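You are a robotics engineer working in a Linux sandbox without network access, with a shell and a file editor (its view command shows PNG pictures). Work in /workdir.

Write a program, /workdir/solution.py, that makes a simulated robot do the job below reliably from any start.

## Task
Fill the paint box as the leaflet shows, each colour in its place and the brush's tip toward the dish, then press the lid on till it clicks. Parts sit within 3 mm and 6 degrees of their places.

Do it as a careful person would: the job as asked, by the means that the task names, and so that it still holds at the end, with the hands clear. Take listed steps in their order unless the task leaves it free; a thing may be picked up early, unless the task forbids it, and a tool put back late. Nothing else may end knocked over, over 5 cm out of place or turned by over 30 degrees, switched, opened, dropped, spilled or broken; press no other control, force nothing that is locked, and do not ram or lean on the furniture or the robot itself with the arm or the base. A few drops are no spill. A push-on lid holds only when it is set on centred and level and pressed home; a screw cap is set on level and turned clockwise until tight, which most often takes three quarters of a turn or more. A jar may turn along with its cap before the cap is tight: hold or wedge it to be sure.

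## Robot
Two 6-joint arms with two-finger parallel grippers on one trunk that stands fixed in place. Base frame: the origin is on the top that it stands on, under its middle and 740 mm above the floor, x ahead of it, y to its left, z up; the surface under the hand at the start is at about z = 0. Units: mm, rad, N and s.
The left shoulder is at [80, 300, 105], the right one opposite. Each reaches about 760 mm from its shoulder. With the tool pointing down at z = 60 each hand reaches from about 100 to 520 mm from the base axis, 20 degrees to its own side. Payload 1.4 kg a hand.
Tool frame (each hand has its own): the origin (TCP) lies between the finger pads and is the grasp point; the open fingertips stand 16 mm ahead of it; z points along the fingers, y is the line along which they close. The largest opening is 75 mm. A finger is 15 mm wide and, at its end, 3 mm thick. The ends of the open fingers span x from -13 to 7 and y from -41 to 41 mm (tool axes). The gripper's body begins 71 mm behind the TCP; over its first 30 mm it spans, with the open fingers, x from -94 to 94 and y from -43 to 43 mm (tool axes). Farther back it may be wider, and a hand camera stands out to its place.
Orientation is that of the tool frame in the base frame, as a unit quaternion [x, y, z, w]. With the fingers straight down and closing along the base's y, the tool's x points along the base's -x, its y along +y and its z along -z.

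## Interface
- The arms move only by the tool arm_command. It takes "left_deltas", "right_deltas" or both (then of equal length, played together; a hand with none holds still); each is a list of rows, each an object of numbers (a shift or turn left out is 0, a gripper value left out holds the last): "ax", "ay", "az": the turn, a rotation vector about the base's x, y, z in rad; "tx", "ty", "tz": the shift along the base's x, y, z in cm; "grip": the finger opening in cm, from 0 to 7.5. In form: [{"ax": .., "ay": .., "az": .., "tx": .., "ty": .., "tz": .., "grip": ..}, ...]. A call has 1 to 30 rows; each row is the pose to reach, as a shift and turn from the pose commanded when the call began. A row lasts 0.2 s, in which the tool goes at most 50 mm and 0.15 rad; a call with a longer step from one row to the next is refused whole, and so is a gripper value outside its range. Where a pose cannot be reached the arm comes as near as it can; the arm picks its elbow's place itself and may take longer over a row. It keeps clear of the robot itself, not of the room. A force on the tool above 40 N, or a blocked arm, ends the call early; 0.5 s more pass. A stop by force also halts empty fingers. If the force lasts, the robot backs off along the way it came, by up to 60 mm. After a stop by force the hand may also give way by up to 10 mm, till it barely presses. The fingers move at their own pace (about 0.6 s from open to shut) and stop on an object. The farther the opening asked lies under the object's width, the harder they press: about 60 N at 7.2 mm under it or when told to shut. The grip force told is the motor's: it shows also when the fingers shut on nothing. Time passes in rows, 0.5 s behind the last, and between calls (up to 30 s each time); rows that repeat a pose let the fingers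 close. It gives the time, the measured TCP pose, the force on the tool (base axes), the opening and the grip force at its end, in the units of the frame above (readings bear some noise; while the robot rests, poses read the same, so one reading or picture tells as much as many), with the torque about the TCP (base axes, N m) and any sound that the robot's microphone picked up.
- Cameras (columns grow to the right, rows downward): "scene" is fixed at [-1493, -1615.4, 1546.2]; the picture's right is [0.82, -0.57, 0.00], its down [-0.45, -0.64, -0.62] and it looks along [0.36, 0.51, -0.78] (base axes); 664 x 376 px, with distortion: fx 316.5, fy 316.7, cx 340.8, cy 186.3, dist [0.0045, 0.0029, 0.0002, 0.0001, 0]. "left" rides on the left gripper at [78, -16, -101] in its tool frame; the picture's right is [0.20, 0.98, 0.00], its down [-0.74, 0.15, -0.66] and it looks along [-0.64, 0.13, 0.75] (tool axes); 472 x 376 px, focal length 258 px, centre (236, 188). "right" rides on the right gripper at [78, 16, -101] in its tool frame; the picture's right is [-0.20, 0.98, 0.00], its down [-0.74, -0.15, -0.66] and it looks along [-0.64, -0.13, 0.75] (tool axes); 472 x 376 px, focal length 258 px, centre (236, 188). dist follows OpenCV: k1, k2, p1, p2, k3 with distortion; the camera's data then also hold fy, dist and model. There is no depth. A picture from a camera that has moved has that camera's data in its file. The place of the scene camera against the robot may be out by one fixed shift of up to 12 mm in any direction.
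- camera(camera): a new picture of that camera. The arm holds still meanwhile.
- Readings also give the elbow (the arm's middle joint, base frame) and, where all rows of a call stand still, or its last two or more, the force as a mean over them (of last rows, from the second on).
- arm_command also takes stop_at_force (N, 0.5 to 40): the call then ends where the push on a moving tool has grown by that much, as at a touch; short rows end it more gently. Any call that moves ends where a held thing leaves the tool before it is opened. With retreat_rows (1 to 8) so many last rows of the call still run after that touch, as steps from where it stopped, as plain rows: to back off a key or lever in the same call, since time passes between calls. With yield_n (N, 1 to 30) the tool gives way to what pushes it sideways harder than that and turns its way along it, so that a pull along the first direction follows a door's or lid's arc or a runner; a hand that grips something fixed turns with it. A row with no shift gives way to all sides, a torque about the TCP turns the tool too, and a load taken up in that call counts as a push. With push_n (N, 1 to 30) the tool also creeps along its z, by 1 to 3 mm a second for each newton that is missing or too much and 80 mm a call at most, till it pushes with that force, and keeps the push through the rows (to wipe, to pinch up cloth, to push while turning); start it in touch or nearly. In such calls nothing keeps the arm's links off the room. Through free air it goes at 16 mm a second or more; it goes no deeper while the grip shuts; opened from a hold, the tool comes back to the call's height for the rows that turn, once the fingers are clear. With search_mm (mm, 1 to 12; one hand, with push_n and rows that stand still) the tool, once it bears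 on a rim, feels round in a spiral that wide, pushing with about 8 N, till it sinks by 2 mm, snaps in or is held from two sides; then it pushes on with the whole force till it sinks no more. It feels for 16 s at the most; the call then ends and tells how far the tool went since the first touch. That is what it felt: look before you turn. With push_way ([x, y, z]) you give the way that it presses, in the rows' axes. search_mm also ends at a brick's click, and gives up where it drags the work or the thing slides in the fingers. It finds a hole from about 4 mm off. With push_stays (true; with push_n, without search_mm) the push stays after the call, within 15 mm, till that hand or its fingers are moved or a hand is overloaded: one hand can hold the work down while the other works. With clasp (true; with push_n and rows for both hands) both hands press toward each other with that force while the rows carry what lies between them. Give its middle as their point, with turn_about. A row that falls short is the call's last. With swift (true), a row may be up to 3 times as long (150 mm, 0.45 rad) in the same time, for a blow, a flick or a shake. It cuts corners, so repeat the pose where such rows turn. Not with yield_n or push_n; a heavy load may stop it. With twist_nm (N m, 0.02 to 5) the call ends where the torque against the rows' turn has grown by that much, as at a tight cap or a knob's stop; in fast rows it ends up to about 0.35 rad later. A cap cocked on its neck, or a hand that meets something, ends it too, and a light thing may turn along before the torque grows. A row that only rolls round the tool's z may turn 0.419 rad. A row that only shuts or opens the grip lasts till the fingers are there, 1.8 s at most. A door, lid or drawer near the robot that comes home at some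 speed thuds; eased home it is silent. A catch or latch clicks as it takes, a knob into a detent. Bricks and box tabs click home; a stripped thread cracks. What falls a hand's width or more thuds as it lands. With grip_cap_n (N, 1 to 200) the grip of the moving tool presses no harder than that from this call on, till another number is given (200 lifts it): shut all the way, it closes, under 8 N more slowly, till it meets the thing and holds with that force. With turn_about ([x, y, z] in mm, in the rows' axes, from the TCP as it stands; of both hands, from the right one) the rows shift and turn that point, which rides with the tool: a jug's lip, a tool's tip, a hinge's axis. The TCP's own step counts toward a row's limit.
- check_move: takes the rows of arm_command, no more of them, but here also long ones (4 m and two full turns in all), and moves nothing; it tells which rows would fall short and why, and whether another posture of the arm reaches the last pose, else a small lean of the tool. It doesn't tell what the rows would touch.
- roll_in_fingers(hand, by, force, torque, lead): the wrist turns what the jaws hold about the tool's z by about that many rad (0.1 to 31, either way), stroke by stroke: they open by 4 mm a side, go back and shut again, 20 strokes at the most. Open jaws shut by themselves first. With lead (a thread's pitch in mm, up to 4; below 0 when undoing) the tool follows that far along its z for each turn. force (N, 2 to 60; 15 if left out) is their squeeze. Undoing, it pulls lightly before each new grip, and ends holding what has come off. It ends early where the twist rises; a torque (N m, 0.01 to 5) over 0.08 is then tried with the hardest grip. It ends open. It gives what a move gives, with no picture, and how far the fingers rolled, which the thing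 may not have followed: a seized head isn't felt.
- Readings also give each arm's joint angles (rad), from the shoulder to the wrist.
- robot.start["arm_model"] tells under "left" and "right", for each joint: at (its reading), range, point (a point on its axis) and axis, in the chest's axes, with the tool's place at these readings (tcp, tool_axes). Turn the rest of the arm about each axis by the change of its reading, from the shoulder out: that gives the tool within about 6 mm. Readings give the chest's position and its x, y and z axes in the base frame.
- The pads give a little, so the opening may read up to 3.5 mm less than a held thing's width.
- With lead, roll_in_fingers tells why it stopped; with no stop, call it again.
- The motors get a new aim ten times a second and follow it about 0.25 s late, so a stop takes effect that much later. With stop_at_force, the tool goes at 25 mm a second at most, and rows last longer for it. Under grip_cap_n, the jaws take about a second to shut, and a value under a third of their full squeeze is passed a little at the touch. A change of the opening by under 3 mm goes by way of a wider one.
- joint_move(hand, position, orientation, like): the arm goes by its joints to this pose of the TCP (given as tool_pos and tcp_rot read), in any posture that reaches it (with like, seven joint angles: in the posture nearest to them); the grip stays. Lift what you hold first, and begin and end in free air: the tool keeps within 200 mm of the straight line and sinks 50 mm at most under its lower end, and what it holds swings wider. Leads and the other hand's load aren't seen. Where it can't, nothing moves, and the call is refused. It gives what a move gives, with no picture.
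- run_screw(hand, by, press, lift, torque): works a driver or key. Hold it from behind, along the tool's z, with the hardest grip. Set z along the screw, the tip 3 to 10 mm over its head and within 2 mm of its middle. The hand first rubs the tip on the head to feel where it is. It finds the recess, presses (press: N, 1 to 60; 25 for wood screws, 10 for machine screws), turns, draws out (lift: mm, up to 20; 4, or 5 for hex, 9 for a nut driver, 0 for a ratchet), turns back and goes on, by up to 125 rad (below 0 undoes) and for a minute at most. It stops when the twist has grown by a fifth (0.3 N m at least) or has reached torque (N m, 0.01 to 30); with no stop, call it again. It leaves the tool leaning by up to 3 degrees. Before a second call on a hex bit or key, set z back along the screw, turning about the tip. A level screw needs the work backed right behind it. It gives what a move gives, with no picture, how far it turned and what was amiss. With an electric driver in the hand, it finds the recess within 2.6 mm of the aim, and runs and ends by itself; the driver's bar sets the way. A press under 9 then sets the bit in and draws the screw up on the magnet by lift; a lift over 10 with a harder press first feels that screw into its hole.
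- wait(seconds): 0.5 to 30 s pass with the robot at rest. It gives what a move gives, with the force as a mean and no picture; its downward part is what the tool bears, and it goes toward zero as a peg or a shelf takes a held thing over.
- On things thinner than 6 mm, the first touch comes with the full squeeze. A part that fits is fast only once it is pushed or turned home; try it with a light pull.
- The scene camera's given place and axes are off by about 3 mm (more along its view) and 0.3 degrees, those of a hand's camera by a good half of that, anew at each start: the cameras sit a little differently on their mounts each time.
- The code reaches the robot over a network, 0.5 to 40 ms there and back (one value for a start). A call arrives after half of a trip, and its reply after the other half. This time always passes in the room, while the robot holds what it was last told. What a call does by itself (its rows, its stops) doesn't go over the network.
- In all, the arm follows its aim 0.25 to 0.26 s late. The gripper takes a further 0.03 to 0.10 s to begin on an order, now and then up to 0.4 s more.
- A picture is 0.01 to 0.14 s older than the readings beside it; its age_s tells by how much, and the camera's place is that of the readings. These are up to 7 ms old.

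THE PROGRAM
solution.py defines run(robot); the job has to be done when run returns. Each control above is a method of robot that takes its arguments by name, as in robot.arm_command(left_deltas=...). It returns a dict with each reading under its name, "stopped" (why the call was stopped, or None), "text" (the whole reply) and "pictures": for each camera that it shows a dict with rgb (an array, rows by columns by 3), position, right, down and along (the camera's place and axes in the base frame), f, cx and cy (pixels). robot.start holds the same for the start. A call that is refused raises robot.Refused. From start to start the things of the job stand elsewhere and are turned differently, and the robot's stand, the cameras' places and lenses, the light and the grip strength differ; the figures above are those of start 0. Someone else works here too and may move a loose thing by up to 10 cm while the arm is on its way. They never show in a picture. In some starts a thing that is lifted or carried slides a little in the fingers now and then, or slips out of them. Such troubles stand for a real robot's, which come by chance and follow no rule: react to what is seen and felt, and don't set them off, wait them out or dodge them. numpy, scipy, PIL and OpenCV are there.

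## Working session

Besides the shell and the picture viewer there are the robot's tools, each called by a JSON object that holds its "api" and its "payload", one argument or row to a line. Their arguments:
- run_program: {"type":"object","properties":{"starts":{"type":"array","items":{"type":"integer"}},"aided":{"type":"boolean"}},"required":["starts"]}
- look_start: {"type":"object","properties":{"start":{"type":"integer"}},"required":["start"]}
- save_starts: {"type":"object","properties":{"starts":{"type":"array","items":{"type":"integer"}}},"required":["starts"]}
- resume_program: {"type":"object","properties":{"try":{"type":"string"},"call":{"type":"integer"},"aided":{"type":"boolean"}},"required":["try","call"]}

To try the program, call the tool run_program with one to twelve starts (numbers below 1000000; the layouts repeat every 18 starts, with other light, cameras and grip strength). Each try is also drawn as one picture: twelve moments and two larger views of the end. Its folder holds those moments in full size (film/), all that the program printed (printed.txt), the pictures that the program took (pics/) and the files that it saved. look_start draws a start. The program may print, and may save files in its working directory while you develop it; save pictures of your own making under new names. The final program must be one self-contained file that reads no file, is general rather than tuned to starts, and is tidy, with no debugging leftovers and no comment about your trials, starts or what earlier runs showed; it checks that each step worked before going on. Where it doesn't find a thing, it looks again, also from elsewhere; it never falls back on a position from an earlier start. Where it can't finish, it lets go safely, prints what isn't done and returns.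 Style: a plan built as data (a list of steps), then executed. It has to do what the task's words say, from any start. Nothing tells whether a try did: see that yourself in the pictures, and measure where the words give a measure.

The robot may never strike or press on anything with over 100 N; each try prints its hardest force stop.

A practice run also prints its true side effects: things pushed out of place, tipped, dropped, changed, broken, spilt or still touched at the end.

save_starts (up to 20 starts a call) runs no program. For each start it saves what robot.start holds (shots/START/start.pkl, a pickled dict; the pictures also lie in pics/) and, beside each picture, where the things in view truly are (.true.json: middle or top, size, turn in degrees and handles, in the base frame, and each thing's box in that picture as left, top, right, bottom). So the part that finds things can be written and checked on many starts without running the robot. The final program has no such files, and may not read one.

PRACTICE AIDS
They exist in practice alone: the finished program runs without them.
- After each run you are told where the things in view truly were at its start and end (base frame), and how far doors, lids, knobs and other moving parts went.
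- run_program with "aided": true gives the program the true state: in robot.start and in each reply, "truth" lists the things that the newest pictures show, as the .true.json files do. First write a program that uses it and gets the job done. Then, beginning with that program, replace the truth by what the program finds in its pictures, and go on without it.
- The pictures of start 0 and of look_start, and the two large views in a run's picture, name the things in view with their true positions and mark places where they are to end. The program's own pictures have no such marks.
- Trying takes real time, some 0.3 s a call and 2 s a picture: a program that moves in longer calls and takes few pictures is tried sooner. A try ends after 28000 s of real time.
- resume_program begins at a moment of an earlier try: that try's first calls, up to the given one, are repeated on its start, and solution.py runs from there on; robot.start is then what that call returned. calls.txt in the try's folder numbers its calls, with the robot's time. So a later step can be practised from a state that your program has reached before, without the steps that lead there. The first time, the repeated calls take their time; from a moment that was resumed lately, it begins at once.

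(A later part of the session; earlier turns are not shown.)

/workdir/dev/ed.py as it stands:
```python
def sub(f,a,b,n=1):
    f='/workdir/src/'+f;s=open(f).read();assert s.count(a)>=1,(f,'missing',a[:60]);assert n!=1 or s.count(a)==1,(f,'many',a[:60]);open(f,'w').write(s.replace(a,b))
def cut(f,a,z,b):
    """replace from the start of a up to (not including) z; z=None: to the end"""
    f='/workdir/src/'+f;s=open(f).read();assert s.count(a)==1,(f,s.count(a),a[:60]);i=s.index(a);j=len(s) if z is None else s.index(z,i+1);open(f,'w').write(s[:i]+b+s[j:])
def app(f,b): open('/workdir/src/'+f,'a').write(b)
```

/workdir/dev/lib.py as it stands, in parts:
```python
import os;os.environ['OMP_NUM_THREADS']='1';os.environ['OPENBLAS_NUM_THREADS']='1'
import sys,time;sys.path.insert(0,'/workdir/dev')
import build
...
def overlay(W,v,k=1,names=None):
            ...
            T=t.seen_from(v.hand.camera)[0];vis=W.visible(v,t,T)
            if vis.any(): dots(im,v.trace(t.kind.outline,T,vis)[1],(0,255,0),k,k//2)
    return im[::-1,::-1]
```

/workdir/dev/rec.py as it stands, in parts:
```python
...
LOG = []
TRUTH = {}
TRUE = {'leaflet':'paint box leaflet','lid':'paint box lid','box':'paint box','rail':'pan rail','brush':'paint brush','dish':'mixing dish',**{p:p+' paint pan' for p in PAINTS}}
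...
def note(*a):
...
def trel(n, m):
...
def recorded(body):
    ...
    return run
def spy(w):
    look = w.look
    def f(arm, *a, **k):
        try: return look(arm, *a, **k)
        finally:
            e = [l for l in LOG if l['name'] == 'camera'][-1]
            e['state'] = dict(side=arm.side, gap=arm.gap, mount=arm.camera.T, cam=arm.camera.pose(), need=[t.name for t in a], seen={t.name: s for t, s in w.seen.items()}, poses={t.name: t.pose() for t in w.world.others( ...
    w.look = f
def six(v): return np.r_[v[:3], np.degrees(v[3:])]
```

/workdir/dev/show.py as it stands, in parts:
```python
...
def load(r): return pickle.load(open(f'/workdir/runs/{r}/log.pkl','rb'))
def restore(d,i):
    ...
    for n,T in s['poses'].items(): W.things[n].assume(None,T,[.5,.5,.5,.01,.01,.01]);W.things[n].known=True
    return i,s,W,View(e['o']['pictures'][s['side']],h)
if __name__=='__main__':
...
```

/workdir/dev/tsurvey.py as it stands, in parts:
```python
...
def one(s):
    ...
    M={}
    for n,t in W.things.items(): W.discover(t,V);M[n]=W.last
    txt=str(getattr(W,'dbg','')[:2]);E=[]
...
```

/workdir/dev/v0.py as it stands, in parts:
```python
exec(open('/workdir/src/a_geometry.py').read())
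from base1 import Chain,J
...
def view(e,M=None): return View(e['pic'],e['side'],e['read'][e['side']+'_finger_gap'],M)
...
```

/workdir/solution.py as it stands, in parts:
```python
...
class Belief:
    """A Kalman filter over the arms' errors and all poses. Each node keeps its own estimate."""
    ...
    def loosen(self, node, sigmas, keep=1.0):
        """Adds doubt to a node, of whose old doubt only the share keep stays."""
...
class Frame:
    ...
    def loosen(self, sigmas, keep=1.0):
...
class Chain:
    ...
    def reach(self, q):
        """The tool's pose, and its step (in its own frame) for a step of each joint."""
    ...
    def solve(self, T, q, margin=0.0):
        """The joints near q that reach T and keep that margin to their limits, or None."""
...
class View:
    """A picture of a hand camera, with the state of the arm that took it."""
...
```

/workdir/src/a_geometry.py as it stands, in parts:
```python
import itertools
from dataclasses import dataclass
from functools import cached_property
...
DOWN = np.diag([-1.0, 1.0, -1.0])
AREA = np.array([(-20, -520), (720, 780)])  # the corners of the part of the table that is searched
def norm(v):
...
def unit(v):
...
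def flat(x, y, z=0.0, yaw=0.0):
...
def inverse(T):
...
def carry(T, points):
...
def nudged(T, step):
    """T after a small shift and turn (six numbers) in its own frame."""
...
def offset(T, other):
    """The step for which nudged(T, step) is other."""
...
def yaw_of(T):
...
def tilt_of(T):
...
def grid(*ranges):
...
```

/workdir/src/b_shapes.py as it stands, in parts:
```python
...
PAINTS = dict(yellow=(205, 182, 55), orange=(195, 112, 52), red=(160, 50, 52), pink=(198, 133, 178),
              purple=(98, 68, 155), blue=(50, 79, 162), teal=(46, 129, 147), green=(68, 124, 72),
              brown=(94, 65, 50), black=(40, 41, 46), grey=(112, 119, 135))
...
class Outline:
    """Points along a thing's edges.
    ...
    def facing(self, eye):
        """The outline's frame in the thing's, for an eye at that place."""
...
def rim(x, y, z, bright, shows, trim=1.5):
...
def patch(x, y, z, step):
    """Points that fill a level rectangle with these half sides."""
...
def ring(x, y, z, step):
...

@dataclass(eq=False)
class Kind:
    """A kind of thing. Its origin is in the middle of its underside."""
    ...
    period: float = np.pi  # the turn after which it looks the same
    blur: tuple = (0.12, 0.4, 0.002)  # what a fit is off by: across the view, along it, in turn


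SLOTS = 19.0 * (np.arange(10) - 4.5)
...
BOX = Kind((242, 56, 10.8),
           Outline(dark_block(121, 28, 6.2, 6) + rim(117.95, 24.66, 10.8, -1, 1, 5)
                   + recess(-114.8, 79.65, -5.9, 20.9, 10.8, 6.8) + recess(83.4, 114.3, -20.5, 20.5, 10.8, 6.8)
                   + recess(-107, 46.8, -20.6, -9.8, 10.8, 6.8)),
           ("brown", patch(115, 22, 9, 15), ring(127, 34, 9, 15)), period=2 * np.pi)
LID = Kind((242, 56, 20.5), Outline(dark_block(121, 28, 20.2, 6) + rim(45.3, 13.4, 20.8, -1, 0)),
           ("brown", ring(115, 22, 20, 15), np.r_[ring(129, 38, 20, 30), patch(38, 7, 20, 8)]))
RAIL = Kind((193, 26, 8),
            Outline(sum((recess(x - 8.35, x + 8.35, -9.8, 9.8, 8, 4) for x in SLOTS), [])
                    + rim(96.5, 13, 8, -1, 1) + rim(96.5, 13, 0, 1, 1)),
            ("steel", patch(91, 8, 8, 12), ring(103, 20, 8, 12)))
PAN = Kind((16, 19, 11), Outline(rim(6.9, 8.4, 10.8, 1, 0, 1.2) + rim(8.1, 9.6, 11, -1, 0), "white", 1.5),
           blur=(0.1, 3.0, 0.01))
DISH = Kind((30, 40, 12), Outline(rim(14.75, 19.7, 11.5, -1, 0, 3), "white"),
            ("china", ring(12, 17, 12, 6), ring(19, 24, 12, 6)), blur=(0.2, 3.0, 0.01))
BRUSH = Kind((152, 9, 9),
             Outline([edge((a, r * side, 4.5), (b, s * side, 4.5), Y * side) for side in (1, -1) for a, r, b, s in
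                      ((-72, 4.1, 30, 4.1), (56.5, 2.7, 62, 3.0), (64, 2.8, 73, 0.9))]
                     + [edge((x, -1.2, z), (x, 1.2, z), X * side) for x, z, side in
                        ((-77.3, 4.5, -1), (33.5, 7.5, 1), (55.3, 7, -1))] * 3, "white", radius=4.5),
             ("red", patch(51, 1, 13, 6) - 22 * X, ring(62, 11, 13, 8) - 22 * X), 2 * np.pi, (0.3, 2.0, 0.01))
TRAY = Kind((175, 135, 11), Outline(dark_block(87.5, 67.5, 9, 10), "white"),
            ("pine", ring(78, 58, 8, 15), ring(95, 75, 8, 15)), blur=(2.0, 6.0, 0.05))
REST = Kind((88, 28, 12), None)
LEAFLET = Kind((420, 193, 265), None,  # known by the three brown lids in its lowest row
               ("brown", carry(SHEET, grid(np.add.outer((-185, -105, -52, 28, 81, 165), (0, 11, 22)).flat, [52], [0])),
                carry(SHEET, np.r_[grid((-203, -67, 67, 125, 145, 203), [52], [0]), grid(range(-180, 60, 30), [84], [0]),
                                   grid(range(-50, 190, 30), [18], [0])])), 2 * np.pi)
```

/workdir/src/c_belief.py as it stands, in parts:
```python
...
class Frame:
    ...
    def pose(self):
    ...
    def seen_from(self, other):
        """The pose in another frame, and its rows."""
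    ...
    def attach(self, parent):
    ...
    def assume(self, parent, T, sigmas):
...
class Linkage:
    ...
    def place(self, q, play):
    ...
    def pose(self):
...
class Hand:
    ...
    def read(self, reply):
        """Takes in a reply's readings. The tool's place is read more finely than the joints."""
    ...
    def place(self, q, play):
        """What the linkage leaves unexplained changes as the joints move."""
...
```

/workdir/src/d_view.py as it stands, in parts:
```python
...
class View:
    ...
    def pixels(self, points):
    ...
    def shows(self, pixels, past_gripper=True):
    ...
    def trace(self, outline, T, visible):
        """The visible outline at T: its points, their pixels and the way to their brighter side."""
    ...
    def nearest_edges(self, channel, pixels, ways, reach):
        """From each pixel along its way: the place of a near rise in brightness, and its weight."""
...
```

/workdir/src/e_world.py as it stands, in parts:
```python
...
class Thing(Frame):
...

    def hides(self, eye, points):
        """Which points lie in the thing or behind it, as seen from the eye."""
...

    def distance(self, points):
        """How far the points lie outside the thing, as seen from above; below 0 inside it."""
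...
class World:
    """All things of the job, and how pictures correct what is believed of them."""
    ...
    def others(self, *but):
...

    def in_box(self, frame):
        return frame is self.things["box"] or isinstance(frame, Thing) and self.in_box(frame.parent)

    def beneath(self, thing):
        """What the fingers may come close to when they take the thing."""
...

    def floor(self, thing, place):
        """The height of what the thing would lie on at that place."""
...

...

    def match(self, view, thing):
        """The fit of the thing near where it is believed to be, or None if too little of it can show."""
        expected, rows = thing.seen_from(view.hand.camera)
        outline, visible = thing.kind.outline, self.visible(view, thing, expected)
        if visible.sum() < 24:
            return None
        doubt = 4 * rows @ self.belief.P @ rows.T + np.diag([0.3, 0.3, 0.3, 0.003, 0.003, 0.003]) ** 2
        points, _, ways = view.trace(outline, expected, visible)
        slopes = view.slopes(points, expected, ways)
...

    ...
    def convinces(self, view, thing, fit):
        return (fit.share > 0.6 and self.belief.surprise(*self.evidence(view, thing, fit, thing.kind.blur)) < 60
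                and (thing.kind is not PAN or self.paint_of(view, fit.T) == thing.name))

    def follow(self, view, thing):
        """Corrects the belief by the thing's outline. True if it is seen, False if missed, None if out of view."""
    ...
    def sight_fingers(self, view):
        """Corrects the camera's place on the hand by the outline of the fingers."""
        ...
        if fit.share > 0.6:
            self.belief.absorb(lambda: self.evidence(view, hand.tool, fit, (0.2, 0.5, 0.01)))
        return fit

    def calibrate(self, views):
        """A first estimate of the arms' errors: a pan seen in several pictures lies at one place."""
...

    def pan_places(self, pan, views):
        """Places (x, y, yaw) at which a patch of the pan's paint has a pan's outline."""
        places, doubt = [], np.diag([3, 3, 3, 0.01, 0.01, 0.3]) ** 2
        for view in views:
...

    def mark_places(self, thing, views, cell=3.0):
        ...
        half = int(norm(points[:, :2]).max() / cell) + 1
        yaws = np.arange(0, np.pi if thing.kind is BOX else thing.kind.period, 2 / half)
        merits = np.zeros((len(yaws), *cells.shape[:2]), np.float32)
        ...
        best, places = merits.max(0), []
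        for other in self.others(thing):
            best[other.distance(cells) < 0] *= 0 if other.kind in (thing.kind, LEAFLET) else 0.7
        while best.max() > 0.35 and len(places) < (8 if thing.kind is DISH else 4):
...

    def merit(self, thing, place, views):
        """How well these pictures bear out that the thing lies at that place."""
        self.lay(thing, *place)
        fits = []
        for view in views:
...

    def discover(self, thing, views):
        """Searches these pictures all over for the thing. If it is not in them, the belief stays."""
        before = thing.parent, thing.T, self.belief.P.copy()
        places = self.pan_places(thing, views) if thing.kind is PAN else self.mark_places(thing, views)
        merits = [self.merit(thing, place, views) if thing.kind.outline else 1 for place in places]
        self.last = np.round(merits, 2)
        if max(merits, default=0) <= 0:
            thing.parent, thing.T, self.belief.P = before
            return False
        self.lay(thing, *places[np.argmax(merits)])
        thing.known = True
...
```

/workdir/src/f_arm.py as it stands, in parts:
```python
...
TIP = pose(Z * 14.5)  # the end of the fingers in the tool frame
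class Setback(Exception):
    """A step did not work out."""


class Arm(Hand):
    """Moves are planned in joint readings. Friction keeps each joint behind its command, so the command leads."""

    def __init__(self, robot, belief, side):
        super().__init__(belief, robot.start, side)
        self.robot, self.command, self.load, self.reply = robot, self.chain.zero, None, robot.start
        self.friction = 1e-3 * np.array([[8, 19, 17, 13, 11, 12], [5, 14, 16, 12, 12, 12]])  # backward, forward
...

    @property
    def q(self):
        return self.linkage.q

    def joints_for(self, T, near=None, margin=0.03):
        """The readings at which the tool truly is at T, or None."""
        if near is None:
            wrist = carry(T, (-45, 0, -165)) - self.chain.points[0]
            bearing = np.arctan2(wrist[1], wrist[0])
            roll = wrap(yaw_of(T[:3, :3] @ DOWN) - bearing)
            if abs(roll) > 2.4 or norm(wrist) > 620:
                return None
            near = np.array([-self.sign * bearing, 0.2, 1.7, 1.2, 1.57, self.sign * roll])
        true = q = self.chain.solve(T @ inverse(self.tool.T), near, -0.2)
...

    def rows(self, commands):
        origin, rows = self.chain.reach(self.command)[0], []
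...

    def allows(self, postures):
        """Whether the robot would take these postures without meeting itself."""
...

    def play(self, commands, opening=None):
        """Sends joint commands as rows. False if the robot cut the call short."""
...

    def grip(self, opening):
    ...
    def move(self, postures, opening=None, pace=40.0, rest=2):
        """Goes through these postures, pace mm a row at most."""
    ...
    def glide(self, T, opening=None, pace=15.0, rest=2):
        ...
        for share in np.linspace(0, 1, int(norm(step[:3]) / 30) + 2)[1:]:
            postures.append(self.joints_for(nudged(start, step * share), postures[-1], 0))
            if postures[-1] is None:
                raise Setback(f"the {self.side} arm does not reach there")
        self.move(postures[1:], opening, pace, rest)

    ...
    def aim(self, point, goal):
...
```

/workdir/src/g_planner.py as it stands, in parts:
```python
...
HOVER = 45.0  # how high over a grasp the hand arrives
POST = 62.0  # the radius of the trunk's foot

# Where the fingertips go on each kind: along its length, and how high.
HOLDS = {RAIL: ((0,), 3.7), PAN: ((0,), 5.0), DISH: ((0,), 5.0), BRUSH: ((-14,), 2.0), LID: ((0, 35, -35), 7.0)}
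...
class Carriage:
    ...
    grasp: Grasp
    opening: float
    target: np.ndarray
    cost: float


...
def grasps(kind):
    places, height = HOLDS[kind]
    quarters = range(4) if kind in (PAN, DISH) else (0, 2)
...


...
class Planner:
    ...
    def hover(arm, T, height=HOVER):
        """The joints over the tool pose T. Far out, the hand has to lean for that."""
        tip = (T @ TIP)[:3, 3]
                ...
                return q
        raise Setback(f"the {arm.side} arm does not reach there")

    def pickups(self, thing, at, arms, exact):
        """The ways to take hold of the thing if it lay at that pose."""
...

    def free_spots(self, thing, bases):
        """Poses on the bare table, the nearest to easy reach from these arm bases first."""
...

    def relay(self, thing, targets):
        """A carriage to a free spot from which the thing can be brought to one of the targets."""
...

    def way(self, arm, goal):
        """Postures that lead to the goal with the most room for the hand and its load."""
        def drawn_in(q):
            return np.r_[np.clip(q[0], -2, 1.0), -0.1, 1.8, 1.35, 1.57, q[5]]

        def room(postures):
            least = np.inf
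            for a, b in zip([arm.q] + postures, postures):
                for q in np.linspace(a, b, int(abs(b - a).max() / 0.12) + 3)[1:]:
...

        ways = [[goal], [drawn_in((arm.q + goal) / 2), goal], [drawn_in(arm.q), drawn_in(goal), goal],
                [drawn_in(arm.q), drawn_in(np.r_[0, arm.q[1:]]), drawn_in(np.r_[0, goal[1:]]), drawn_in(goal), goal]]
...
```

```bash
cd /workdir && cat > /tmp/e.py <<'E'
import sys;sys.path.insert(0,'/workdir/dev')
from ed import *
sub('b_shapes.py','''    blur: tuple = (0.12, 0.4, 0.002)  # what a fit is off by: across the view, along it, in turn
''','''    blur: tuple = (0.12, 0.4, 0.002)  # what a fit is off by: across the view, along it, in turn
    held: Outline = None  # what still shows in the shade of the fingers
''')
sub('b_shapes.py','''           blur=(0.1, 3.0, 0.01))''','''           blur=(0.1, 3.0, 0.01), held=Outline(rim(6.9, 8.4, 10.8, 1, 1, 2) + rim(8, 9.5, 0.3, -1, 1, 2), "white", 1))''')
sub('b_shapes.py','''ring(19, 24, 12, 6)), blur=(0.2, 3.0, 0.01))''','''ring(19, 24, 12, 6)), blur=(0.2, 3.0, 0.01),
            held=Outline(2 * rim(15, 20, 0.3, -1, 1, 3), "white", 1))''')
sub('b_shapes.py','''("brown", patch(115, 22, 9, 15), ring(127, 34, 9, 15))''','''("brown", np.r_[ring(117, 24, 9, 10), patch(12, 7, 9, 7) + (64, -15, 0)], ring(127, 34, 9, 15))''')
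sub('b_shapes.py','''ring(127, 34, 9, 15)), period=2 * np.pi)''','''ring(127, 34, 9, 15)), 2 * np.pi)''')
sub('e_world.py','''    def hides(self''','''    @property
    def shaded(self):
        """Whether it lies in the shade of the fingers that hold it."""
        return bool(self.kind.held and self.parent and not isinstance(self.parent, Thing))

    @property
    def outline(self):
        return self.kind.held if self.shaded else self.kind.outline

    def within(self, other):
        return self is other or isinstance(self.parent, Thing) and self.parent.within(other)

    def hides(self''')
cut('e_world.py','    def in_box','    def beneath','')
cut('e_world.py','    def floor(self','    def match','''    def under(self, thing, place):
        """What the thing would lie on at that place."""
        return [other for other in self.others() if other.kind in (TRAY, LID, BOX, RAIL) and other.distance(place) < 0
                and not other.within(thing) and other.pose()[2, 3] < 15 and thing.kind not in (TRAY, LEAFLET)]

    def floor(self, thing, place):
        tops = [4.0 if other.kind is TRAY else other.pose()[2, 3] + other.kind.size[2] for other in self.under(thing, place)]
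        return max(tops, default=0.0)

    def lay(self, thing, x, y, yaw, askew):
        """Takes the thing to lie loose at about that place. The brush may lie on its rest."""
        length, width, _ = thing.kind.size
        z, doubt = self.floor(thing, (x, y, 0)), (0.15, 0.002, 0.002)
        if askew or z > 4:
            doubt = (4.0, 4 / width, 4 / length)
        if thing.kind is BRUSH:
            z, doubt = max(z, 7.0), (4.0, 0.002, doubt[2])
        thing.assume(None, flat(x, y, z, yaw), (3, 3, *doubt, min(0.02 + 3 / length, 0.1)))

    def visible(self, view, thing, T):
        """Which points of the thing's outline would show with it at T in the camera's frame."""
        outline, eye = thing.outline, inverse(T)[:3, 3]
        seen, camera = carry(T @ outline.facing(eye), outline.points), view.hand.camera.pose()
        visible = (unit(eye - outline.points) * outline.shows).sum(1) > (0.25 if thing.shaded else 0.05)
        visible |= ~outline.shows.any(1)
        visible &= view.shows(view.pixels(seen), not thing.shaded) & (seen[:, 2] > 20) & (norm(seen) < 520)
        for other in self.others(thing) if visible.any() else []:
            visible[visible] = ~other.hides(camera[:3, 3], carry(camera, seen[visible]))
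        return visible

''')
sub('e_world.py','outline, visible = thing.kind.outline, self','outline, visible = thing.outline, self')
sub('e_world.py','(thing.kind is not PAN or self.paint_of','(thing.kind is not PAN or thing.shaded or self.paint_of')
sub('e_world.py','''(0.2, 0.5, 0.01)))
        return fit
''','''(0.2, 0.5, 0.01)))
''')
sub('e_world.py','''def pan_places(self, pan, views):''','''def pan_places(self, pan, views, askew):''')
sub('e_world.py','''places, doubt = [], np.diag([3, 3, 3, 0.01, 0.01, 0.3]) ** 2''','''tilt = 0.3 if askew else 0.01
        places, doubt = [], np.diag([3, 3, 3, tilt, tilt, 0.3]) ** 2''')
sub('e_world.py','''        yaws = np.arange(0, np.pi if thing.kind is BOX else thing.kind.period, 2 / half)''','''        yaws = np.arange(0, thing.kind.period, 2 / half)''')
sub('e_world.py','''        for other in self.others(thing):
            best[other.distance(cells) < 0] *= 0 if other.kind in (thing.kind, LEAFLET) else 0.7''','''        for other in self.others():
            if not other.within(thing):
                best[other.distance(cells) < 0] *= 0 if other.kind in (thing.kind, LEAFLET) else 0.7''')
sub('e_world.py','def merit(self, thing, place, views):','def merit(self, thing, place, views, askew):')
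sub('e_world.py','self.lay(thing, *place)\n','self.lay(thing, *place, askew)\n')
sub('e_world.py','def discover(self, thing, views):','def discover(self, thing, views, askew=False):')
sub('e_world.py','self.pan_places(thing, views) if','self.pan_places(thing, views, askew) if')
sub('e_world.py','self.merit(thing, place, views) if','self.merit(thing, place, views, askew) if')
sub('e_world.py','        self.last = np.round(merits, 2)\n','')
sub('e_world.py','*places[np.argmax(merits)])','*places[np.argmax(merits)], askew)')
E
python3 /tmp/e.py; sed -i 's/v.trace(t.kind.outline,/v.trace(t.outline,/' dev/lib.py
python3 - <<'E'
s=open('/workdir/dev/tsurvey.py').read()
s=s.replace("for n,t in W.things.items(): W.discover(t,V);M[n]=W.last","""del W.things['rest'];mer=W.merit
    def f(t,*a): m=mer(t,*a);M[t.name].append(round(float(m),2));return m
    W.merit=f
    for n,t in W.things.items(): M[n]=[1] if n=='leaflet' else [];W.discover(t,V)""")
open('/workdir/dev/tsurvey.py','w').write(s)
E
cat > /tmp/h.py <<'E'
import sys;sys.path.insert(0,'/workdir/dev')
from show import *
# residuals (px) of the held outline's edges against the pose measured before the grip
for r in ('012_start1','012_start5','012_start15'):
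    d=load(r);pre=None;R={}
    for i,e in enumerate(d['log']):
        s=e.get('state')
        if not s: continue
        if not s['need']: pre=s;continue
        n=s['need'][0]
        if (n in PAINTS and s['gap']<20) or (n=='dish' and (s['gap']<31 or 38.5<s['gap']<40)):
            _,s,W,v=restore(d,i);t=W.things[n];T0=t.seen_from(v.hand.tool)[0];t.attach(v.hand.tool)
            U=s['mount']@inverse(pre['cam'])@pre['poses'][n];U[1,3]=T0[1,3];U[:3,:3]=T0[:3,:3];t.T=U
            T=t.seen_from(v.hand.camera)[0];vis=W.visible(v,t,T)
            if not vis.any(): continue
            p,px,ways=v.trace(t.outline,T,vis);f,w=v.nearest_edges('white',px,ways,2);m=((f-px)*ways).sum(1);top=p[:,2]>5
            f=W.match(v,t)
            R.setdefault(n,[]).append('%.1f/%.1f(%.1f)'%(np.median(m[top]) if top.any() else 9,-np.median(m[~top]) if (~top).any() else 9,f.share if f else -1))
    for n in R: print(r[9:],n,*R[n][:7])
E
python3 /tmp/h.py
```

```text
1 orange -0.3/-0.5(1.0)
1 pink 0.6/-0.7(1.0) 0.2/-0.5(1.0)
1 purple -0.5/-0.6(1.0) -0.5/-0.3(1.0)
1 blue -0.3/-0.5(0.9)
1 teal -0.4/-0.5(0.9)
1 green 0.2/-0.5(0.9)
1 brown -0.4/-0.8(1.0) -0.0/-0.7(0.9)
1 black -0.4/-0.9(1.0) -0.1/-0.6(1.0)
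1 dish 9.0/-1.1(0.9) 9.0/-1.0(1.0) 9.0/-0.9(1.0) 9.0/-1.0(1.0)
5 yellow 0.7/-0.2(1.0)
5 orange 0.8/-0.8(0.8)
5 red 0.1/-0.2(1.0) 0.0/-0.1(1.0) -0.0/0.1(1.0) -0.0/0.0(1.0) -0.0/9.0(-1.0) -0.1/-0.0(1.0) -0.1/9.0(-1.0)
5 pink 0.9/-0.4(1.0)
5 blue -0.9/-1.2(1.0)
5 teal -0.8/-0.8(1.0) -0.9/-0.6(1.0) -0.9/-0.6(1.0) -0.9/-0.5(1.0) -0.9/9.0(-1.0)
5 green -0.2/-0.4(1.0)
5 brown -0.6/-0.4(1.0) -0.8/-0.4(1.0) -0.8/-0.4(1.0) -0.8/-0.3(1.0) -0.8/9.0(-1.0)
5 black -0.2/-0.3(1.0)
5 dish 9.0/-1.1(1.0) 9.0/-0.9(1.0) 9.0/-0.8(1.0) 9.0/-1.0(1.0) 9.0/-0.9(1.0)
15 yellow 0.8/-0.5(1.0) -0.1/-0.4(1.0) -0.3/-0.4(1.0) -0.3/-0.4(1.0) -0.3/9.0(-1.0)
15 orange -0.2/-0.7(0.9) -0.4/-0.9(1.0) -0.5/-0.7(1.0) -0.5/-0.6(1.0) -0.5/-0.7(1.0) -0.5/9.0(-1.0)
15 red -0.3/-0.5(1.0) -0.3/-0.1(1.0) -0.3/-0.5(1.0) -0.4/-0.5(1.0) -0.4/-0.5(1.0) -0.4/-0.5(1.0) -0.4/9.0(-1.0)
15 pink 0.5/-1.0(1.0)
15 blue -0.1/-0.6(1.0) -0.1/-0.6(1.0) -0.1/-0.5(1.0) -0.2/-0.5(1.0) -0.2/-0.5(1.0) -0.2/9.0(-1.0)
15 teal 1.2/0.6(0.8)
15 green -0.2/-0.8(1.0) -0.3/-0.7(1.0) -0.4/-0.7(1.0) -0.4/-0.7(1.0) -0.4/9.0(-1.0)
15 brown -0.6/-0.9(1.0) -0.7/-0.9(1.0) -0.7/-0.9(1.0) -0.7/9.0(-1.0) -0.7/9.0(-1.0)
15 dish 9.0/-0.7(1.0) 9.0/-0.4(1.0) 9.0/-0.4(1.0) 9.0/-0.5(1.0)
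```

```bash
cd /workdir && cat > /tmp/e.py <<'E'
import sys;sys.path.insert(0,'/workdir/dev')
from ed import *
sub('b_shapes.py','rim(6.9, 8.4, 10.8, 1, 1, 2) + rim(8, 9.5, 0.3, -1, 1, 2)','rim(6.8, 8.3, 10.8, 1, 1, 2) + 2 * rim(8, 9.5, 0.9, -1, 1, 2)')
sub('b_shapes.py','rim(15, 20, 0.3, -1, 1, 3)','rim(15, 20, 1.3, -1, 1, 3)')
cut('g_planner.py','# Where the fingertips go','@dataclass\nclass Grasp','''# For each kind: where along its length the fingertips go, how high, and how far they open to let go.
HOLDS = {RAIL: ((0,), 3.9, 10), PAN: ((0,), 5.5, 10), DISH: ((0,), 5.5, 7), BRUSH: ((-14,), 2.0, 4.5),
         LID: ((0, 35, -35), 7.0, 16)}


''')
sub('g_planner.py','places, height = HOLDS[kind]','places, height, _ = HOLDS[kind]')
sub('g_planner.py','''    opening: float
    target: np.ndarray
''','''    opening: float
    stops: list  # the poses of the thing at which it is taken and left
''')
cut('g_planner.py','    def pickups(','    def free_spots','''    def pickups(self, thing):
        """The ways to take hold of the thing."""
        at = thing.pose()
        for arm, grasp in itertools.product(self.arms, grasps(thing.kind)):
            strain = self.strain(arm, at @ grasp.T)
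            if strain < np.inf:
                costs = {}
                for spare in (16, 11, 7):
                    room = self.clearance(at @ grasp.T, grasp.width + spare, thing, *self.world.beneath(thing))
                    costs[grasp.width + spare] = (16 - spare) / 10 + max(3 - room, 0) / 2 + 3 * max(-room, 0)
                opening = min(costs, key=costs.get)
                yield Carriage(arm, grasp, opening, [at], grasp.cost + strain + costs[opening])

    def onward(self, thing, carriages, targets):
        """These carriages, each continued to each of the targets that it reaches."""
        flush = [other for other in self.world.others() if other is thing or other.kind in (BOX, RAIL)]
        for carriage, target in itertools.product(carriages, targets):
            strain = self.strain(carriage.arm, target @ carriage.grasp.T)
            if strain < np.inf:
                room = self.clearance(target @ carriage.grasp.T, carriage.grasp.width + 6, *flush)
                yield replace(carriage, stops=carriage.stops + [target], cost=carriage.cost + 1.5 * strain + max(2 - room, 0))

    @staticmethod
    def cheapest(carriages, limit=30.0):
        """The cheapest of the carriages in which the arm keeps clear of the robot."""
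        for carriage in sorted(carriages, key=lambda carriage: carriage.cost):
            arm, tool = carriage.arm, carriage.grasp.T
            if carriage.cost < limit and all(arm.allows(arm.joints_for(stop @ tool)) for stop in carriage.stops):
                return carriage
        return None

    def endings(self, thing, targets):
        """The ways to set the thing onto one of the targets."""
        holds = [Carriage(arm, grasp, 0, [], grasp.cost) for arm in self.arms for grasp in grasps(thing.kind) if grasp.exact]
        return list(self.onward(thing, holds, targets))

    def fetch(self, thing, targets):
        """A carriage to one of the targets, or only a pickup where the thing is better taken anew from elsewhere."""
        pickups = list(self.pickups(thing))
        first, last = self.cheapest(pickups), self.cheapest(self.endings(thing, targets))
        if not first or not last:
            raise Setback(f"no arm reaches the {thing.name}" + ("'s place" if first else ""))
        exact = [pickup for pickup in pickups if pickup.grasp.exact and tilt_of(thing.pose()) < 0.1]
        return self.cheapest(self.onward(thing, exact, targets), first.cost + last.cost + DETOUR) or first

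''')
cut('g_planner.py','    def relay(','    def way(','''    def relay(self, thing, held, targets):
        """A pose on the bare table that the held thing can be left at, to be brought to one of the targets from there."""
        ends = sorted(self.endings(thing, targets), key=lambda end: end.cost)
        last = self.cheapest(ends) or held
        ends = [end for end in ends if end.arm is last.arm and end.cost >= last.cost][:4] or [held]
        found = []
        for spots in self.free_spots(thing, [held.arm.chain.points[0], last.arm.chain.points[0]]):
            for carriage in self.onward(thing, [held], spots):
                carriage.cost += min(end.cost + self.strain(end.arm, carriage.stops[0] @ end.grasp.T) for end in ends)
                found.append(replace(carriage, cost=carriage.cost + len(found) / 100))
        best = self.cheapest(found)
        if not best:
            raise Setback(f"there is no free spot for the {thing.name}")
        return best.stops[0]

    def above(self, arm, T, yaws, height):
        """The easiest posture with the fingertips that high over T and the hand turned by one of these yaws."""
        tools = [flat(*T[:3, 3], yaw_of(T) + yaw) @ pose(axes=DOWN) @ inverse(TIP) for yaw in yaws]
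        postures = [q for q in (self.hover(arm, tool, height) for tool in tools) if q is not None]
        return next((q for q in sorted(postures, key=lambda q: abs(q[5])) if arm.allows(q)), None)

''')
sub('g_planner.py','''        raise Setback(f"the {arm.side} arm does not reach there")

    def pickups''','''        return None

    def pickups''')
sub('g_planner.py','"""The joints over the tool pose T. Far','"""The joints over the tool pose T, or None. Far')
sub('g_planner.py','POST = 62.0','DETOUR = 3.0  # the cost of setting a thing down to take it anew\nPOST = 62.0')
sub('g_planner.py','''        def drawn_in(q):
            return np.r_[np.clip(q[0], -2, 1.0), -0.1, 1.8, 1.35, 1.57, q[5]]

''','')
sub('a_geometry.py','import dataclass','import dataclass, replace')
cut('f_arm.py','    def allows','    def play','''    def allows(self, q):
        """Whether the robot would take this posture, and those close by, without meeting itself."""
        leeway = np.array([0.01, 0.02, -0.02, -0.015, 0.015, 0])
        postures = [*np.linspace(drawn_in(self.q), drawn_in(q), 3), q, q + leeway, q - leeway]
        rows = self.rows(np.clip(postures, self.chain.low + 0.002, self.chain.high - 0.002))
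        return "fall short" not in self.robot.check_move(**{self.side + "_deltas": rows})["text"]

''')
sub('f_arm.py','''class Arm(Hand):''','''def drawn_in(q):
    """A posture high over the table that faces the same way."""
    return np.r_[np.clip(q[0], -2, 1.0), -0.1, 1.8, 1.35, 1.57, q[5]]


class Arm(Hand):''')
sub('f_arm.py','''self.robot, self.command, self.load, self.reply = robot, self.chain.zero, None, robot.start''','''self.robot, self.command, self.reply = robot, self.chain.zero, robot.start
        self.load = self.grasp = None''')
sub('f_arm.py','''    def rows(self, commands):''','''    def reached(self, q):
        if q is None:
            raise Setback(f"the {self.side} arm does not reach there")
        return q

    def rows(self, commands):''')
cut('f_arm.py','            postures.append(self.joints_for(nudged','        self.move(postures[1:]','''            postures.append(self.reached(self.joints_for(nudged(start, step * share), postures[-1], 0)))
''')
E
python3 /tmp/e.py
cat > src/h_job.py <<'E'
# ---------------------------------------------------------------- the skills

PARK = np.array([-0.6, -0.3, 2.0, 1.4, 1.57, 0.0])
# Postures from which a hand camera looks down on the table, and more of them for what these do not show.
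LOOKOUTS = [(turn, -0.1, 1.9, 1.25, 0.7, 1.8) for turn in (-1.3, -0.85, -0.4, 0.05, 0.5)] \
    + [(turn, -0.5, 2.1, 1.45, 0.7, 1.3) for turn in (0.0, -0.8)] \
    + [(turn, -0.1, 1.9, 1.3, 2.44, -1.5) for turn in (0.6, -0.1)]
MORE_LOOKOUTS = [(turn, -0.35, 1.95, 1.5, 1.57, roll) for turn in (-1.5, -0.9, -0.3, 0.3, 0.9) for roll in (-2, 0, 2)] \
    + [(turn, 0.2, 1.5, 1.5, 1.57, 0) for turn in (-1.2, -0.6, 0, 0.6, 1.1)]
DITHERS = np.array([(0, 0, 0), (0, 0, 0), (0.6, 0, 0), (-0.6, 0, 0), (0, 0.6, 0), (0, -0.6, 0)])


class Worker:
    def __init__(self, robot):
        belief = Belief()
        self.robot, self.world = robot, World(belief)
        self.arms = [Arm(robot, belief, side) for side in ("left", "right")]
        self.planner = Planner(self.world, self.arms)
        self.things, self.box = self.world.things, self.world.things["box"]

    # ---- getting about

    def travel(self, arm, goal, opening=None):
        """Takes the arm to a posture in free air, with the other arm out of the way."""
        for other in self.arms:
            if other is not arm and abs(other.q - PARK).max() > 0.15:
                other.move(self.planner.way(other, PARK), rest=0)
        arm.move(self.planner.way(arm, np.array(arm.reached(goal))), opening)

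    def rise(self, arm):
        """Lifts the hand straight up, clear of all that lies on the table."""
        T = arm.tool.pose()
        missing = HOVER + 7 - (T @ TIP)[2, 3]
        if missing > 8:
            arm.move([arm.reached(self.planner.hover(arm, T, height)) for height in np.linspace(0, missing, 4)[1:]], pace=8)

    # ---- looking

    def snap(self, arm):
        return View(self.robot.camera(camera=arm.side)["pictures"][arm.side], arm)

    def look(self, arm):
        """Takes a picture and corrects the belief by it. Gives the things that it shows where they were believed."""
        view = self.snap(arm)
        seen = {thing: self.world.follow(view, thing) for thing in self.world.others()}
        if seen.get(arm.load) is False:
            arm.load.loosen((2, 0.2, 1.5, 0.005, 0.08, 0.005))  # it may have slid in the fingers
            seen[arm.load] = self.world.follow(view, arm.load)
        return [thing for thing in seen if seen[thing]]

    def confirm(self, arm, thing):
        """Looks, and makes sure that the thing, or something in it, is where it was."""
        if not any(seen.within(thing) for seen in self.look(arm)):
            thing.known = False
            raise Setback(f"the {thing.name} is not where it was")

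    def survey(self):
        for arm in self.arms:
            self.world.sight_fingers(View(self.robot.start["pictures"][arm.side], arm))
        views = []
        for arm in self.arms[::-1]:
            for lookout in LOOKOUTS:
                self.travel(arm, lookout, 0 if arm.gap > 5 else None)
                views.append(self.snap(arm))
            self.world.sight_fingers(views[-len(LOOKOUTS)])
        now = [(arm.q, arm.linkage.play) for arm in self.arms]
        self.world.calibrate(views)
        for thing in self.things.values():
            if thing.kind is not REST:
                self.world.discover(thing, views)
        for arm, joints in zip(self.arms, now):
            arm.place(*joints)
        brush, rest = self.things["brush"], self.things["rest"]
        rest.T, rest.known = flat(*carry(brush.T, -22 * X)[:2], 0, yaw_of(brush.T)), brush.known

    def search(self, thing):
        """Looks for a thing from one lookout after another, first around the place where it last was."""
        cells = grid(*(np.arange(*ends, 20) for ends in AREA.T), [10])
        chances = np.exp(-(norm(cells - thing.pose()[:3, 3]) / 90) ** 2) * thing.pose()[:2, 3].any() + 1e-3
        lookouts = [(arm, q, arm.overlooks(q, cells)) for arm in self.arms for q in np.array(LOOKOUTS + MORE_LOOKOUTS)
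                    if self.planner.room_at(arm, q) > 5]
        for _ in range(min(len(lookouts), 24)):
            arm, q, sight = lookouts.pop(np.argmax([chances @ sight for _, _, sight in lookouts]))
            if arm.allows(q):
                self.travel(arm, q, 0 if arm.gap > 5 and not arm.load else None)
                view = self.snap(arm)
                for other in self.world.others():
                    if not other.within(thing):
                        self.world.follow(view, other)
                if any(self.world.discover(thing, [view], askew) for askew in (False, True)):
                    return
                chances *= 1 - 0.7 * sight
        raise Defeat(f"the {thing.name} is nowhere to be seen")

    # ---- taking and leaving

    def pick(self, thing, carriage):
        arm, grasp = carriage.arm, carriage.grasp
        self.travel(arm, self.planner.hover(arm, thing.pose() @ grasp.T), carriage.opening)
        self.confirm(arm, thing)
        arm.glide(raised(thing.pose() @ grasp.T, thing.kind.size[2] + 2))
        self.confirm(arm, thing)
        arm.glide(raised(thing.pose() @ grasp.T, 0.5), pace=6)
        arm.trim(TIP, thing.pose() @ grasp.T @ TIP, across=0.8, height=0.7)
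        self.look(arm)
        arm.grip(grasp.width - 6)
        if not -4.5 < arm.gap - grasp.width < 1.5:
            arm.grip(max(carriage.opening, arm.gap + 8))
            thing.known = False
            raise Setback(f"the {thing.name} is not between the fingers")
        self.take_over(arm, thing, grasp)
        self.rise(arm)

    @staticmethod
    def take_over(arm, thing, grasp):
        """The shut fingers centre the thing and turn its sides flat to them."""
        thing.attach(arm.tool)
        squared = np.array([0, 1, 0, 1, 0, 1] if abs(grasp.T[1, 1]) > 0.7 else [1, 0, 0, 0, 1, 1])
        thing.T = nudged(inverse(grasp.T), offset(inverse(grasp.T), thing.T) * (1 - squared))
        thing.loosen((0.3, 0.3, 0.2, 0.01, 0.01, 0.01), keep=1 - squared)
        arm.load, arm.grasp = thing, grasp

    def release(self, arm):
        thing = arm.load
        arm.play([arm.idle()] * 2)
        thing.attach(None)
        arm.grip(arm.grasp.width + HOLDS[thing.kind][2])
        arm.load = arm.grasp = None
        self.rise(arm)

    def set_aside(self, arm, targets):
        """Leaves the load on the bare table, where it is easy to bring to one of the targets from."""
        thing = arm.load
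        spot = self.planner.relay(thing, Carriage(arm, arm.grasp, 0, [], 0), targets)
        self.travel(arm, self.planner.hover(arm, spot @ arm.grasp.T))
        self.look(arm)
        arm.glide(raised(spot @ arm.grasp.T, 3), pace=10)
        arm.lower(5)
        self.release(arm)
        self.world.lay(thing, *thing.T[:2, 3], yaw_of(thing.T), askew=False)
        self.confirm(arm, thing)

    def recover(self):
        """After a setback: notes what has left the fingers, and lifts the hands."""
        for arm in self.arms:
            arm.play([arm.idle()] * 3)
            if arm.load and arm.gap < arm.grasp.width - 4.5:
                arm.load.attach(None)
                arm.load.known, arm.load, arm.grasp = False, None, None
            with suppress(Setback):
                self.rise(arm)

    # ---- fitting a part

    def lift_of(self, step):
        """How far the part's highest corner stands over its seat, or infinity if the part is elsewhere."""
        part = self.things[step.part]
        corners = ring(*np.divide(part.kind.size[:2], 2), 0, np.inf)
        for seat in step.seats(self.things):
            shifts = carry(inverse(seat) @ part.pose(), corners) - corners
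            if part.known and norm(shifts[:, :2]).max() < 2.5:
                return shifts[:, 2].max()
        return np.inf

    def line_up(self, arm, rim):
        """Brings the load to just over the pose rim(), by eye."""
        part, turn = arm.load, 0.3 / arm.load.kind.size[0]
        for _ in range(3):
            arm.trim(part.T, rim(), above=2.2, across=0.22, height=0.8, turn=turn)
            self.look(arm)
            change, steps = arm.aim(part.T, rim())
            miss = steps[:, 3:] @ change[3:]
            if norm(miss[:2]) < 0.35 and abs(miss[5]) < 1.5 * turn:
                break

    def insert(self, arm, step, target):
        """Lowers the load into its place. Where it lands on the rim, it is lifted and aimed anew."""
        part, holder = arm.load, self.things[step.holder]
        seat = inverse(holder.pose()) @ target

        def over(height, shift=0 * Z):
            return holder.pose() @ pose(Z * height + shift) @ seat

        def height():
            return (inverse(over(0)) @ part.pose())[2, 3]

        aside = pose(Y * 55 * arm.sign * (part.kind is LID))  # the lid hides what is under it
        self.travel(arm, self.planner.hover(arm, over(0) @ inverse(part.T) @ aside))
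        self.confirm(arm, self.box)
        arm.glide(over(20) @ inverse(part.T) @ aside)
        self.confirm(arm, self.box)
        if part.kind is LID:
            arm.glide(over(20) @ inverse(part.T))
        arm.glide(over(step.depth + 4) @ inverse(part.T), pace=5)
        for dither in DITHERS:
            self.line_up(arm, lambda: over(step.depth, dither))
            arm.lower(height() + 2)
            arm.tool.loosen((0.2, 0.2, 0.1, 0.001, 0.001, 0.002))
            self.box.loosen((0.4, 0.4, 0, 0, 0, 0.003))
            part.loosen((0.1, 0.1, 0.1, 0.005, 0.01, 0.005))
            self.look(arm)
            if height() < step.depth - 1.5:
                return
            arm.lower(-3)
        raise Setback(f"the {part.name} does not go into its place")

    def inspect(self, arm, step):
        """Looks at a part from where the hand is and from the side. If it lies in its seat, it is the holder's."""
        part, holder = self.things[step.part], self.things[step.holder]
        self.look(arm)
        side = self.planner.above(arm, part.pose(), (np.pi / 2, -np.pi / 2), 60)
        if side is not None:
            self.travel(arm, side)
        self.confirm(arm, part)
        if self.lift_of(step) > 2:
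            part.attach(None)
            raise Setback(f"the {part.name} does not lie flat in its place")
        x, y, _ = (inverse(holder.pose()) @ part.pose())[:3, 3]
        part.assume(holder, flat(x, y, step.seat[2], yaw_of(inverse(holder.pose()) @ part.pose())), part.play(0.3))

    def put_in(self, step):
        """One try to bring a part into its place, from wherever it is."""
        part, holder = self.things[step.part], self.things[step.holder]
        for thing in (self.box, part):
            if not thing.known:
                self.search(thing)
        while True:
            arm = next((arm for arm in self.arms if arm.load is part), None)
            if arm:
                holds = [Carriage(arm, arm.grasp, 0, [], 0)] * arm.grasp.exact
                carriage = self.planner.cheapest(self.planner.onward(part, holds, step.seats(self.things)), 2 * DETOUR)
            else:
                carriage = self.planner.fetch(part, step.seats(self.things))
                self.pick(part, carriage)
                arm, carriage = carriage.arm, carriage if len(carriage.stops) > 1 else None
            if carriage:
                break
            self.set_aside(arm, step.seats(self.things))
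        self.insert(arm, step, carriage.stops[-1])
        seat = inverse(holder.pose()) @ part.pose()
        self.release(arm)
        part.assume(holder, flat(*step.seat, np.round(yaw_of(seat) / np.pi) * np.pi), part.play(1.5))
        self.box.loosen((2, 2, 0, 0, 0, 0.02))
        self.things["rail"].loosen(self.things["rail"].play(0.2))
        self.inspect(arm, step)
E
cat > src/i_plan.py <<'E'
# ---------------------------------------------------------------- the plan


@dataclass
class Step:
    skill: callable
    part: str
    holder: str
    seat: tuple  # where the part ends, in the holder's frame
    depth: float  # how far it sinks into the holder

    def seats(self, things):
        """The poses in which the part is in its place."""
        turns = np.arange(0, 6, things[self.part].kind.period)
        return [things[self.holder].pose() @ flat(*self.seat, turn) for turn in turns]


# As the leaflet shows them, from the far end of the rail to the end by the dish.
ORDER = "yellow", "orange", "red", "pink", "purple", "blue", "teal", "green", "brown", "black"

PLAN = [
    Step(Worker.put_in, "rail", "box", (-17.55, 7.5, 6.8), 4.0),
    *(Step(Worker.put_in, paint, "rail", (x, 0, 3.0), 5.0) for paint, x in zip(ORDER, SLOTS)),
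    Step(Worker.put_in, "brush", "box", (-29.0, -15.4, 6.6), 4.2),
    Step(Worker.put_in, "dish", "box", (98.85, 0, 6.6), 4.2),
    Step(Worker.put_in, "lid", "box", (0, 0, 6.4), 4.4),
]
E
cat > /tmp/e.py <<'E'
import sys;sys.path.insert(0,'/workdir/dev')
from ed import *
sub('a_geometry.py','from dataclasses','from contextlib import suppress\nfrom dataclasses')
sub('f_arm.py','''    """A step did not work out."""
''','''    """A try did not work out."""


class Defeat(Exception):
    """The job cannot be finished."""
''')
sub('f_arm.py','''    def reached(self''','''    def tool_at(self, q):
        """About where the tool truly is at these readings."""
        return self.chain.reach(q + self.linkage.mix @ self.linkage.errors)[0]

    def overlooks(self, q, points):
        """From 0 to 1: how well the camera would show each point in that posture."""
        x, y, z = (seen := carry(inverse(self.tool_at(q) @ self.camera.T), points)).T
        return (abs(x) < 0.8 * z) * (y > -0.62 * z) * (y < 0.5 * abs(x) - 0.15 * z) * np.clip((500 - norm(seen)) / 200, 0, 1)

    def reached(self''')
sub('e_world.py','''    def within(self''','''    def play(self, by):
        """Shifts and turns that move its edges by about that much."""
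        length, width, _ = self.kind.size
        return by * np.array([1, 1, 1, (self.kind is not BRUSH) / width, 1.5 / length, 1.5 / length])

    def within(self''')
cut('g_planner.py','    def way(self','        ways = [','''    def room_at(self, arm, q):
        """How much room the hand and its load have in that posture, when passing over the table."""
        T = arm.tool_at(q)
        least = min(self.clearance(T, arm.gap, arm.load), (T @ TIP)[2, 3] - 28)
        if not arm.load:
            return least
        x, y, _ = arm.load.kind.size
        underside = carry(T @ arm.load.T, ring(x / 2, y / 2, 0, 25))
        return min(least, self.room(underside, arm.load), underside[:, 2].min() - 15)

    def way(self, arm, goal):
        """Postures that lead to the goal with the most room for the hand and its load."""
        def room(postures):
            return min(self.room_at(arm, q) for a, b in zip([arm.q] + postures, postures)
                       for q in np.linspace(a, b, int(abs(b - a).max() / 0.12) + 3)[1:])

''')
# the rail's frame is turned so that its slots run the same way as the box
sub('h_job.py','''        seat = inverse(holder.pose()) @ part.pose()
        self.release(arm)
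        part.assume(holder, flat(*step.seat, np.round(yaw_of(seat) / np.pi) * np.pi), part.play(1.5))''','''        self.release(arm)
        part.assume(holder, flat(*step.seat), part.play(1.5))''')
E
python3 /tmp/e.py
python3 - <<'E'
s=open('/workdir/dev/rec.py').read()
i=s.index('def spy(w)');j=s.index('def six')
s=s[:i]+'''def spy(w):
    seen = {}; cur = {}
    def wrapm(o, name, after=None, before=None):
        g = getattr(o, name)
        def f(*a, **k):
            if before: before(*a)
            r = None
            try: r = g(*a, **k); return r
            finally:
                if after: after(r, *a)
        setattr(o, name, f)
    def state(r, arm):
        e = [l for l in LOG if l['name'] == 'camera'][-1]
        e['state'] = dict(side=arm.side, gap=arm.gap, mount=arm.camera.T, cam=arm.camera.pose(), need=[cur['step'].part] if cur else [], load=arm.load and arm.load.name, seen=dict(seen), poses={t.name: t.pose() for t in w.world.others()})
    def rel():
        st = cur['step']; t = w.things[st.part]
        return six(min((offset(s, t.pose()) for s in st.seats(w.things)), key=lambda o: abs(o[5]))).round(1)
    def kit(): return ''.join({True: n[0].upper(), False: n[0], None: '-'}[seen.get(n)] for n in ('box', 'rail', cur['step'].part))
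    def looked(r, arm):
        state(r, arm)
        if cur.pop('down', 0): note('  down', kit(), rel(), 'F', arm.reply[arm.side + '_wrist_force'][2], trel(cur['step'].part, 'box'))
    wrapm(w.world, 'follow', lambda r, v, t: seen.__setitem__(t.name, r))
    wrapm(w, 'snap', state, lambda arm: seen.clear())
    wrapm(w, 'look', looked)
    wrapm(w, 'search', lambda r, t: note('search', t.name, t.known, t.pose()[:3, 3].round(), TRUTH.get(TRUE[t.name], {}).get('centre')), lambda t: note('searching', t.name))
    wrapm(w, 'pick', None, lambda t, c: note('pick', t.name, c.arm.side, 'direct' if len(c.stops) > 1 else 'RELAY', 'cost', round(c.cost, 1), 'grasp', c.grasp.cost, c.grasp.width, c.opening, t.pose()[:3, 3].round()))
    wrapm(w, 'line_up', lambda r, arm, rim: (note('  aimed', kit(), rel()), cur.__setitem__('down', 1)))
    wrapm(w, 'inspect', lambda r, arm, st: note('  inspected', kit(), cur.pop('rel', None), trel(st.part, 'box')))
    wrapm(w, 'lift_of', lambda r, st: st is cur.get('step') and cur.__setitem__('rel', (round(float(r), 1), rel())))
    wrapm(w, 'set_aside', lambda r, arm, *a: note('aside', w.things[cur['step'].part].pose()[:3, 3].round()))
    return cur
'''+s[j:]
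open('/workdir/dev/rec.py','w').write(s)
s=open('/workdir/dev/show.py').read()
s=s.replace("    return i,s,W,View","    if s.get('load'): W.things[s['load']].attach(h.tool)\n    return i,s,W,View")
open('/workdir/dev/show.py','w').write(s)
E
cat > /tmp/x.py <<'E'
def body(robot):
    w=Worker(robot);cur=spy(w);w.survey();T=w.things;note('missing',[n for n in T if not T[n].known])
    st=cur['step']=PLAN[-1]
    for i in range(3):
        try: w.put_in(st);break
        except Setback as e: note('SETBACK',e);w.recover()
    a=w.arms[0]
    if a.load: return
    lid=T['lid'];top=lambda:lid.pose()@pose(Z*20.5)
    w.travel(a,w.planner.above(a,top(),np.arange(4)*np.pi/2,25),0);w.look(a)
    a.glide(raised(a.tool.pose(),top()[2,3]+3-(a.tool.pose()@TIP)[2,3]),pace=5);a.lower(5);c0=a.command;T0=a.chain.reach(c0)[0];q0=a.q;P0=a.chain.reach(q0)[0]@TIP
    for dep in (4,8,12,16,20,25,30):
        c=a.chain.solve(raised(T0,-dep),c0);ok=a.play([(a.command+c)/2,c,c,c]);w.snap(a)
        note('press',dep,a.reply['left_wrist_force'],a.reply['left_wrist_torque'],'cmd-q',(1e3*(c-a.q)).round(),'tip',((a.chain.reach(a.q)[0]@TIP)-P0)[:3,3],trel('lid','box'),TRUTH[TRUE['box']]['centre'])
        if not ok: break
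    note(a.q,(a.chain.reach(a.q)[0][:3,:3]@a.chain.reach(a.q)[1][:3])[2])
    a.play([*np.linspace(a.command,c0,4),c0]);w.rise(a);w.look(a)
run=recorded(body)
E
python3 dev/build.py dev/rec.py /tmp/x.py && python3 -m pyflakes solution.py; python3 dev/tsurvey.py 2>&1 | cut -c1-200
```

```text
1600 lines
1 9 14s med 1.3  scale 1.000 BAD leaflet 9 0.02 [1] weak lid [1.41 1.34] weak rail [1.63 1.1 ]
0 9 14s med 1.3  scale 1.001 BAD leaflet 9 0.01 [1] weak lid [1.46 1.34] weak rail [2.05 1.51] MISS yellow [135.0, 308.0] []
2 16 16s med 1.1  scale 0.998 BAD leaflet 9 0.04 [1] weak lid [2.31 2.31] weak rail [1.73 1.22]
3 16 16s med 0.9  scale 0.996 weak lid [2.71 1.97] weak rail [2.26 1.49] MISS grey [276.0, 390.0] []
4 16 16s med 1.0  scale 0.996 weak lid [3.29 3.04] weak rail [2.59 1.79] weak one tray [1.58 1.47]
5 16 17s med 0.7  scale 0.993 BAD leaflet 14 0.00 [1] weak lid [2.26 2.18] weak rail [1.79 1.1 ] weak purple [2.4 2.4]
7 16 15s med 1.4  scale 1.000 weak lid [2.54 1.76] weak rail [2.68 1.74]
8 16 16s med 0.7  scale 0.996 weak lid [2.36 2.05] weak rail [2.75 1.76]
9 16 15s med 0.6  scale 0.996 BAD leaflet 14 -0.02 [1] weak lid [2.43 1.6 ] weak rail [2.39 1.7 ]
10 16 16s med 0.7  scale 0.999 weak lid [3.21 2.87] weak rail [3.04 2.02] MISS brown [286.0, -279.0] [0.0]
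11 16 15s med 0.9  scale 0.999 weak lid [2.62 2.32] weak rail [2.64 1.81] weak other tray [0.9  0.56]
12 16 14s med 1.1  scale 0.997 BAD leaflet 9 -0.02 [1] weak lid [2.46 1.8 ] weak green [2.61 2.53]
13 16 15s med 1.2  scale 1.000 BAD leaflet 9 0.03 [1] weak lid [2.4  2.02] weak rail [2.57 1.8 ]
14 16 15s med 1.4  scale 1.004 weak lid [2.63 2.16] weak rail [3.21 2.27] weak one tray [1.18 1.09]
15 16 15s med 0.8  scale 0.998 weak lid [2.57 1.84] weak rail [1.66 1.14]
16 16 16s med 0.7  scale 0.998 weak lid [2.8 2.6] weak rail [3.23 2.27] weak one tray [1.22 1.17]
17 16 16s med 1.5  scale 1.002 BAD leaflet 10 -0.01 [1] weak lid [2.6  2.49]
18 16 16s med 1.2  scale 0.999 weak lid [2.31 2.18] weak rail [2.22 1.4 ] MISS yellow [135.0, 308.0] []
19 16 15s med 0.7  scale 0.996 weak lid [2.27 2.22]
python3.13: No module named pyflakes
```

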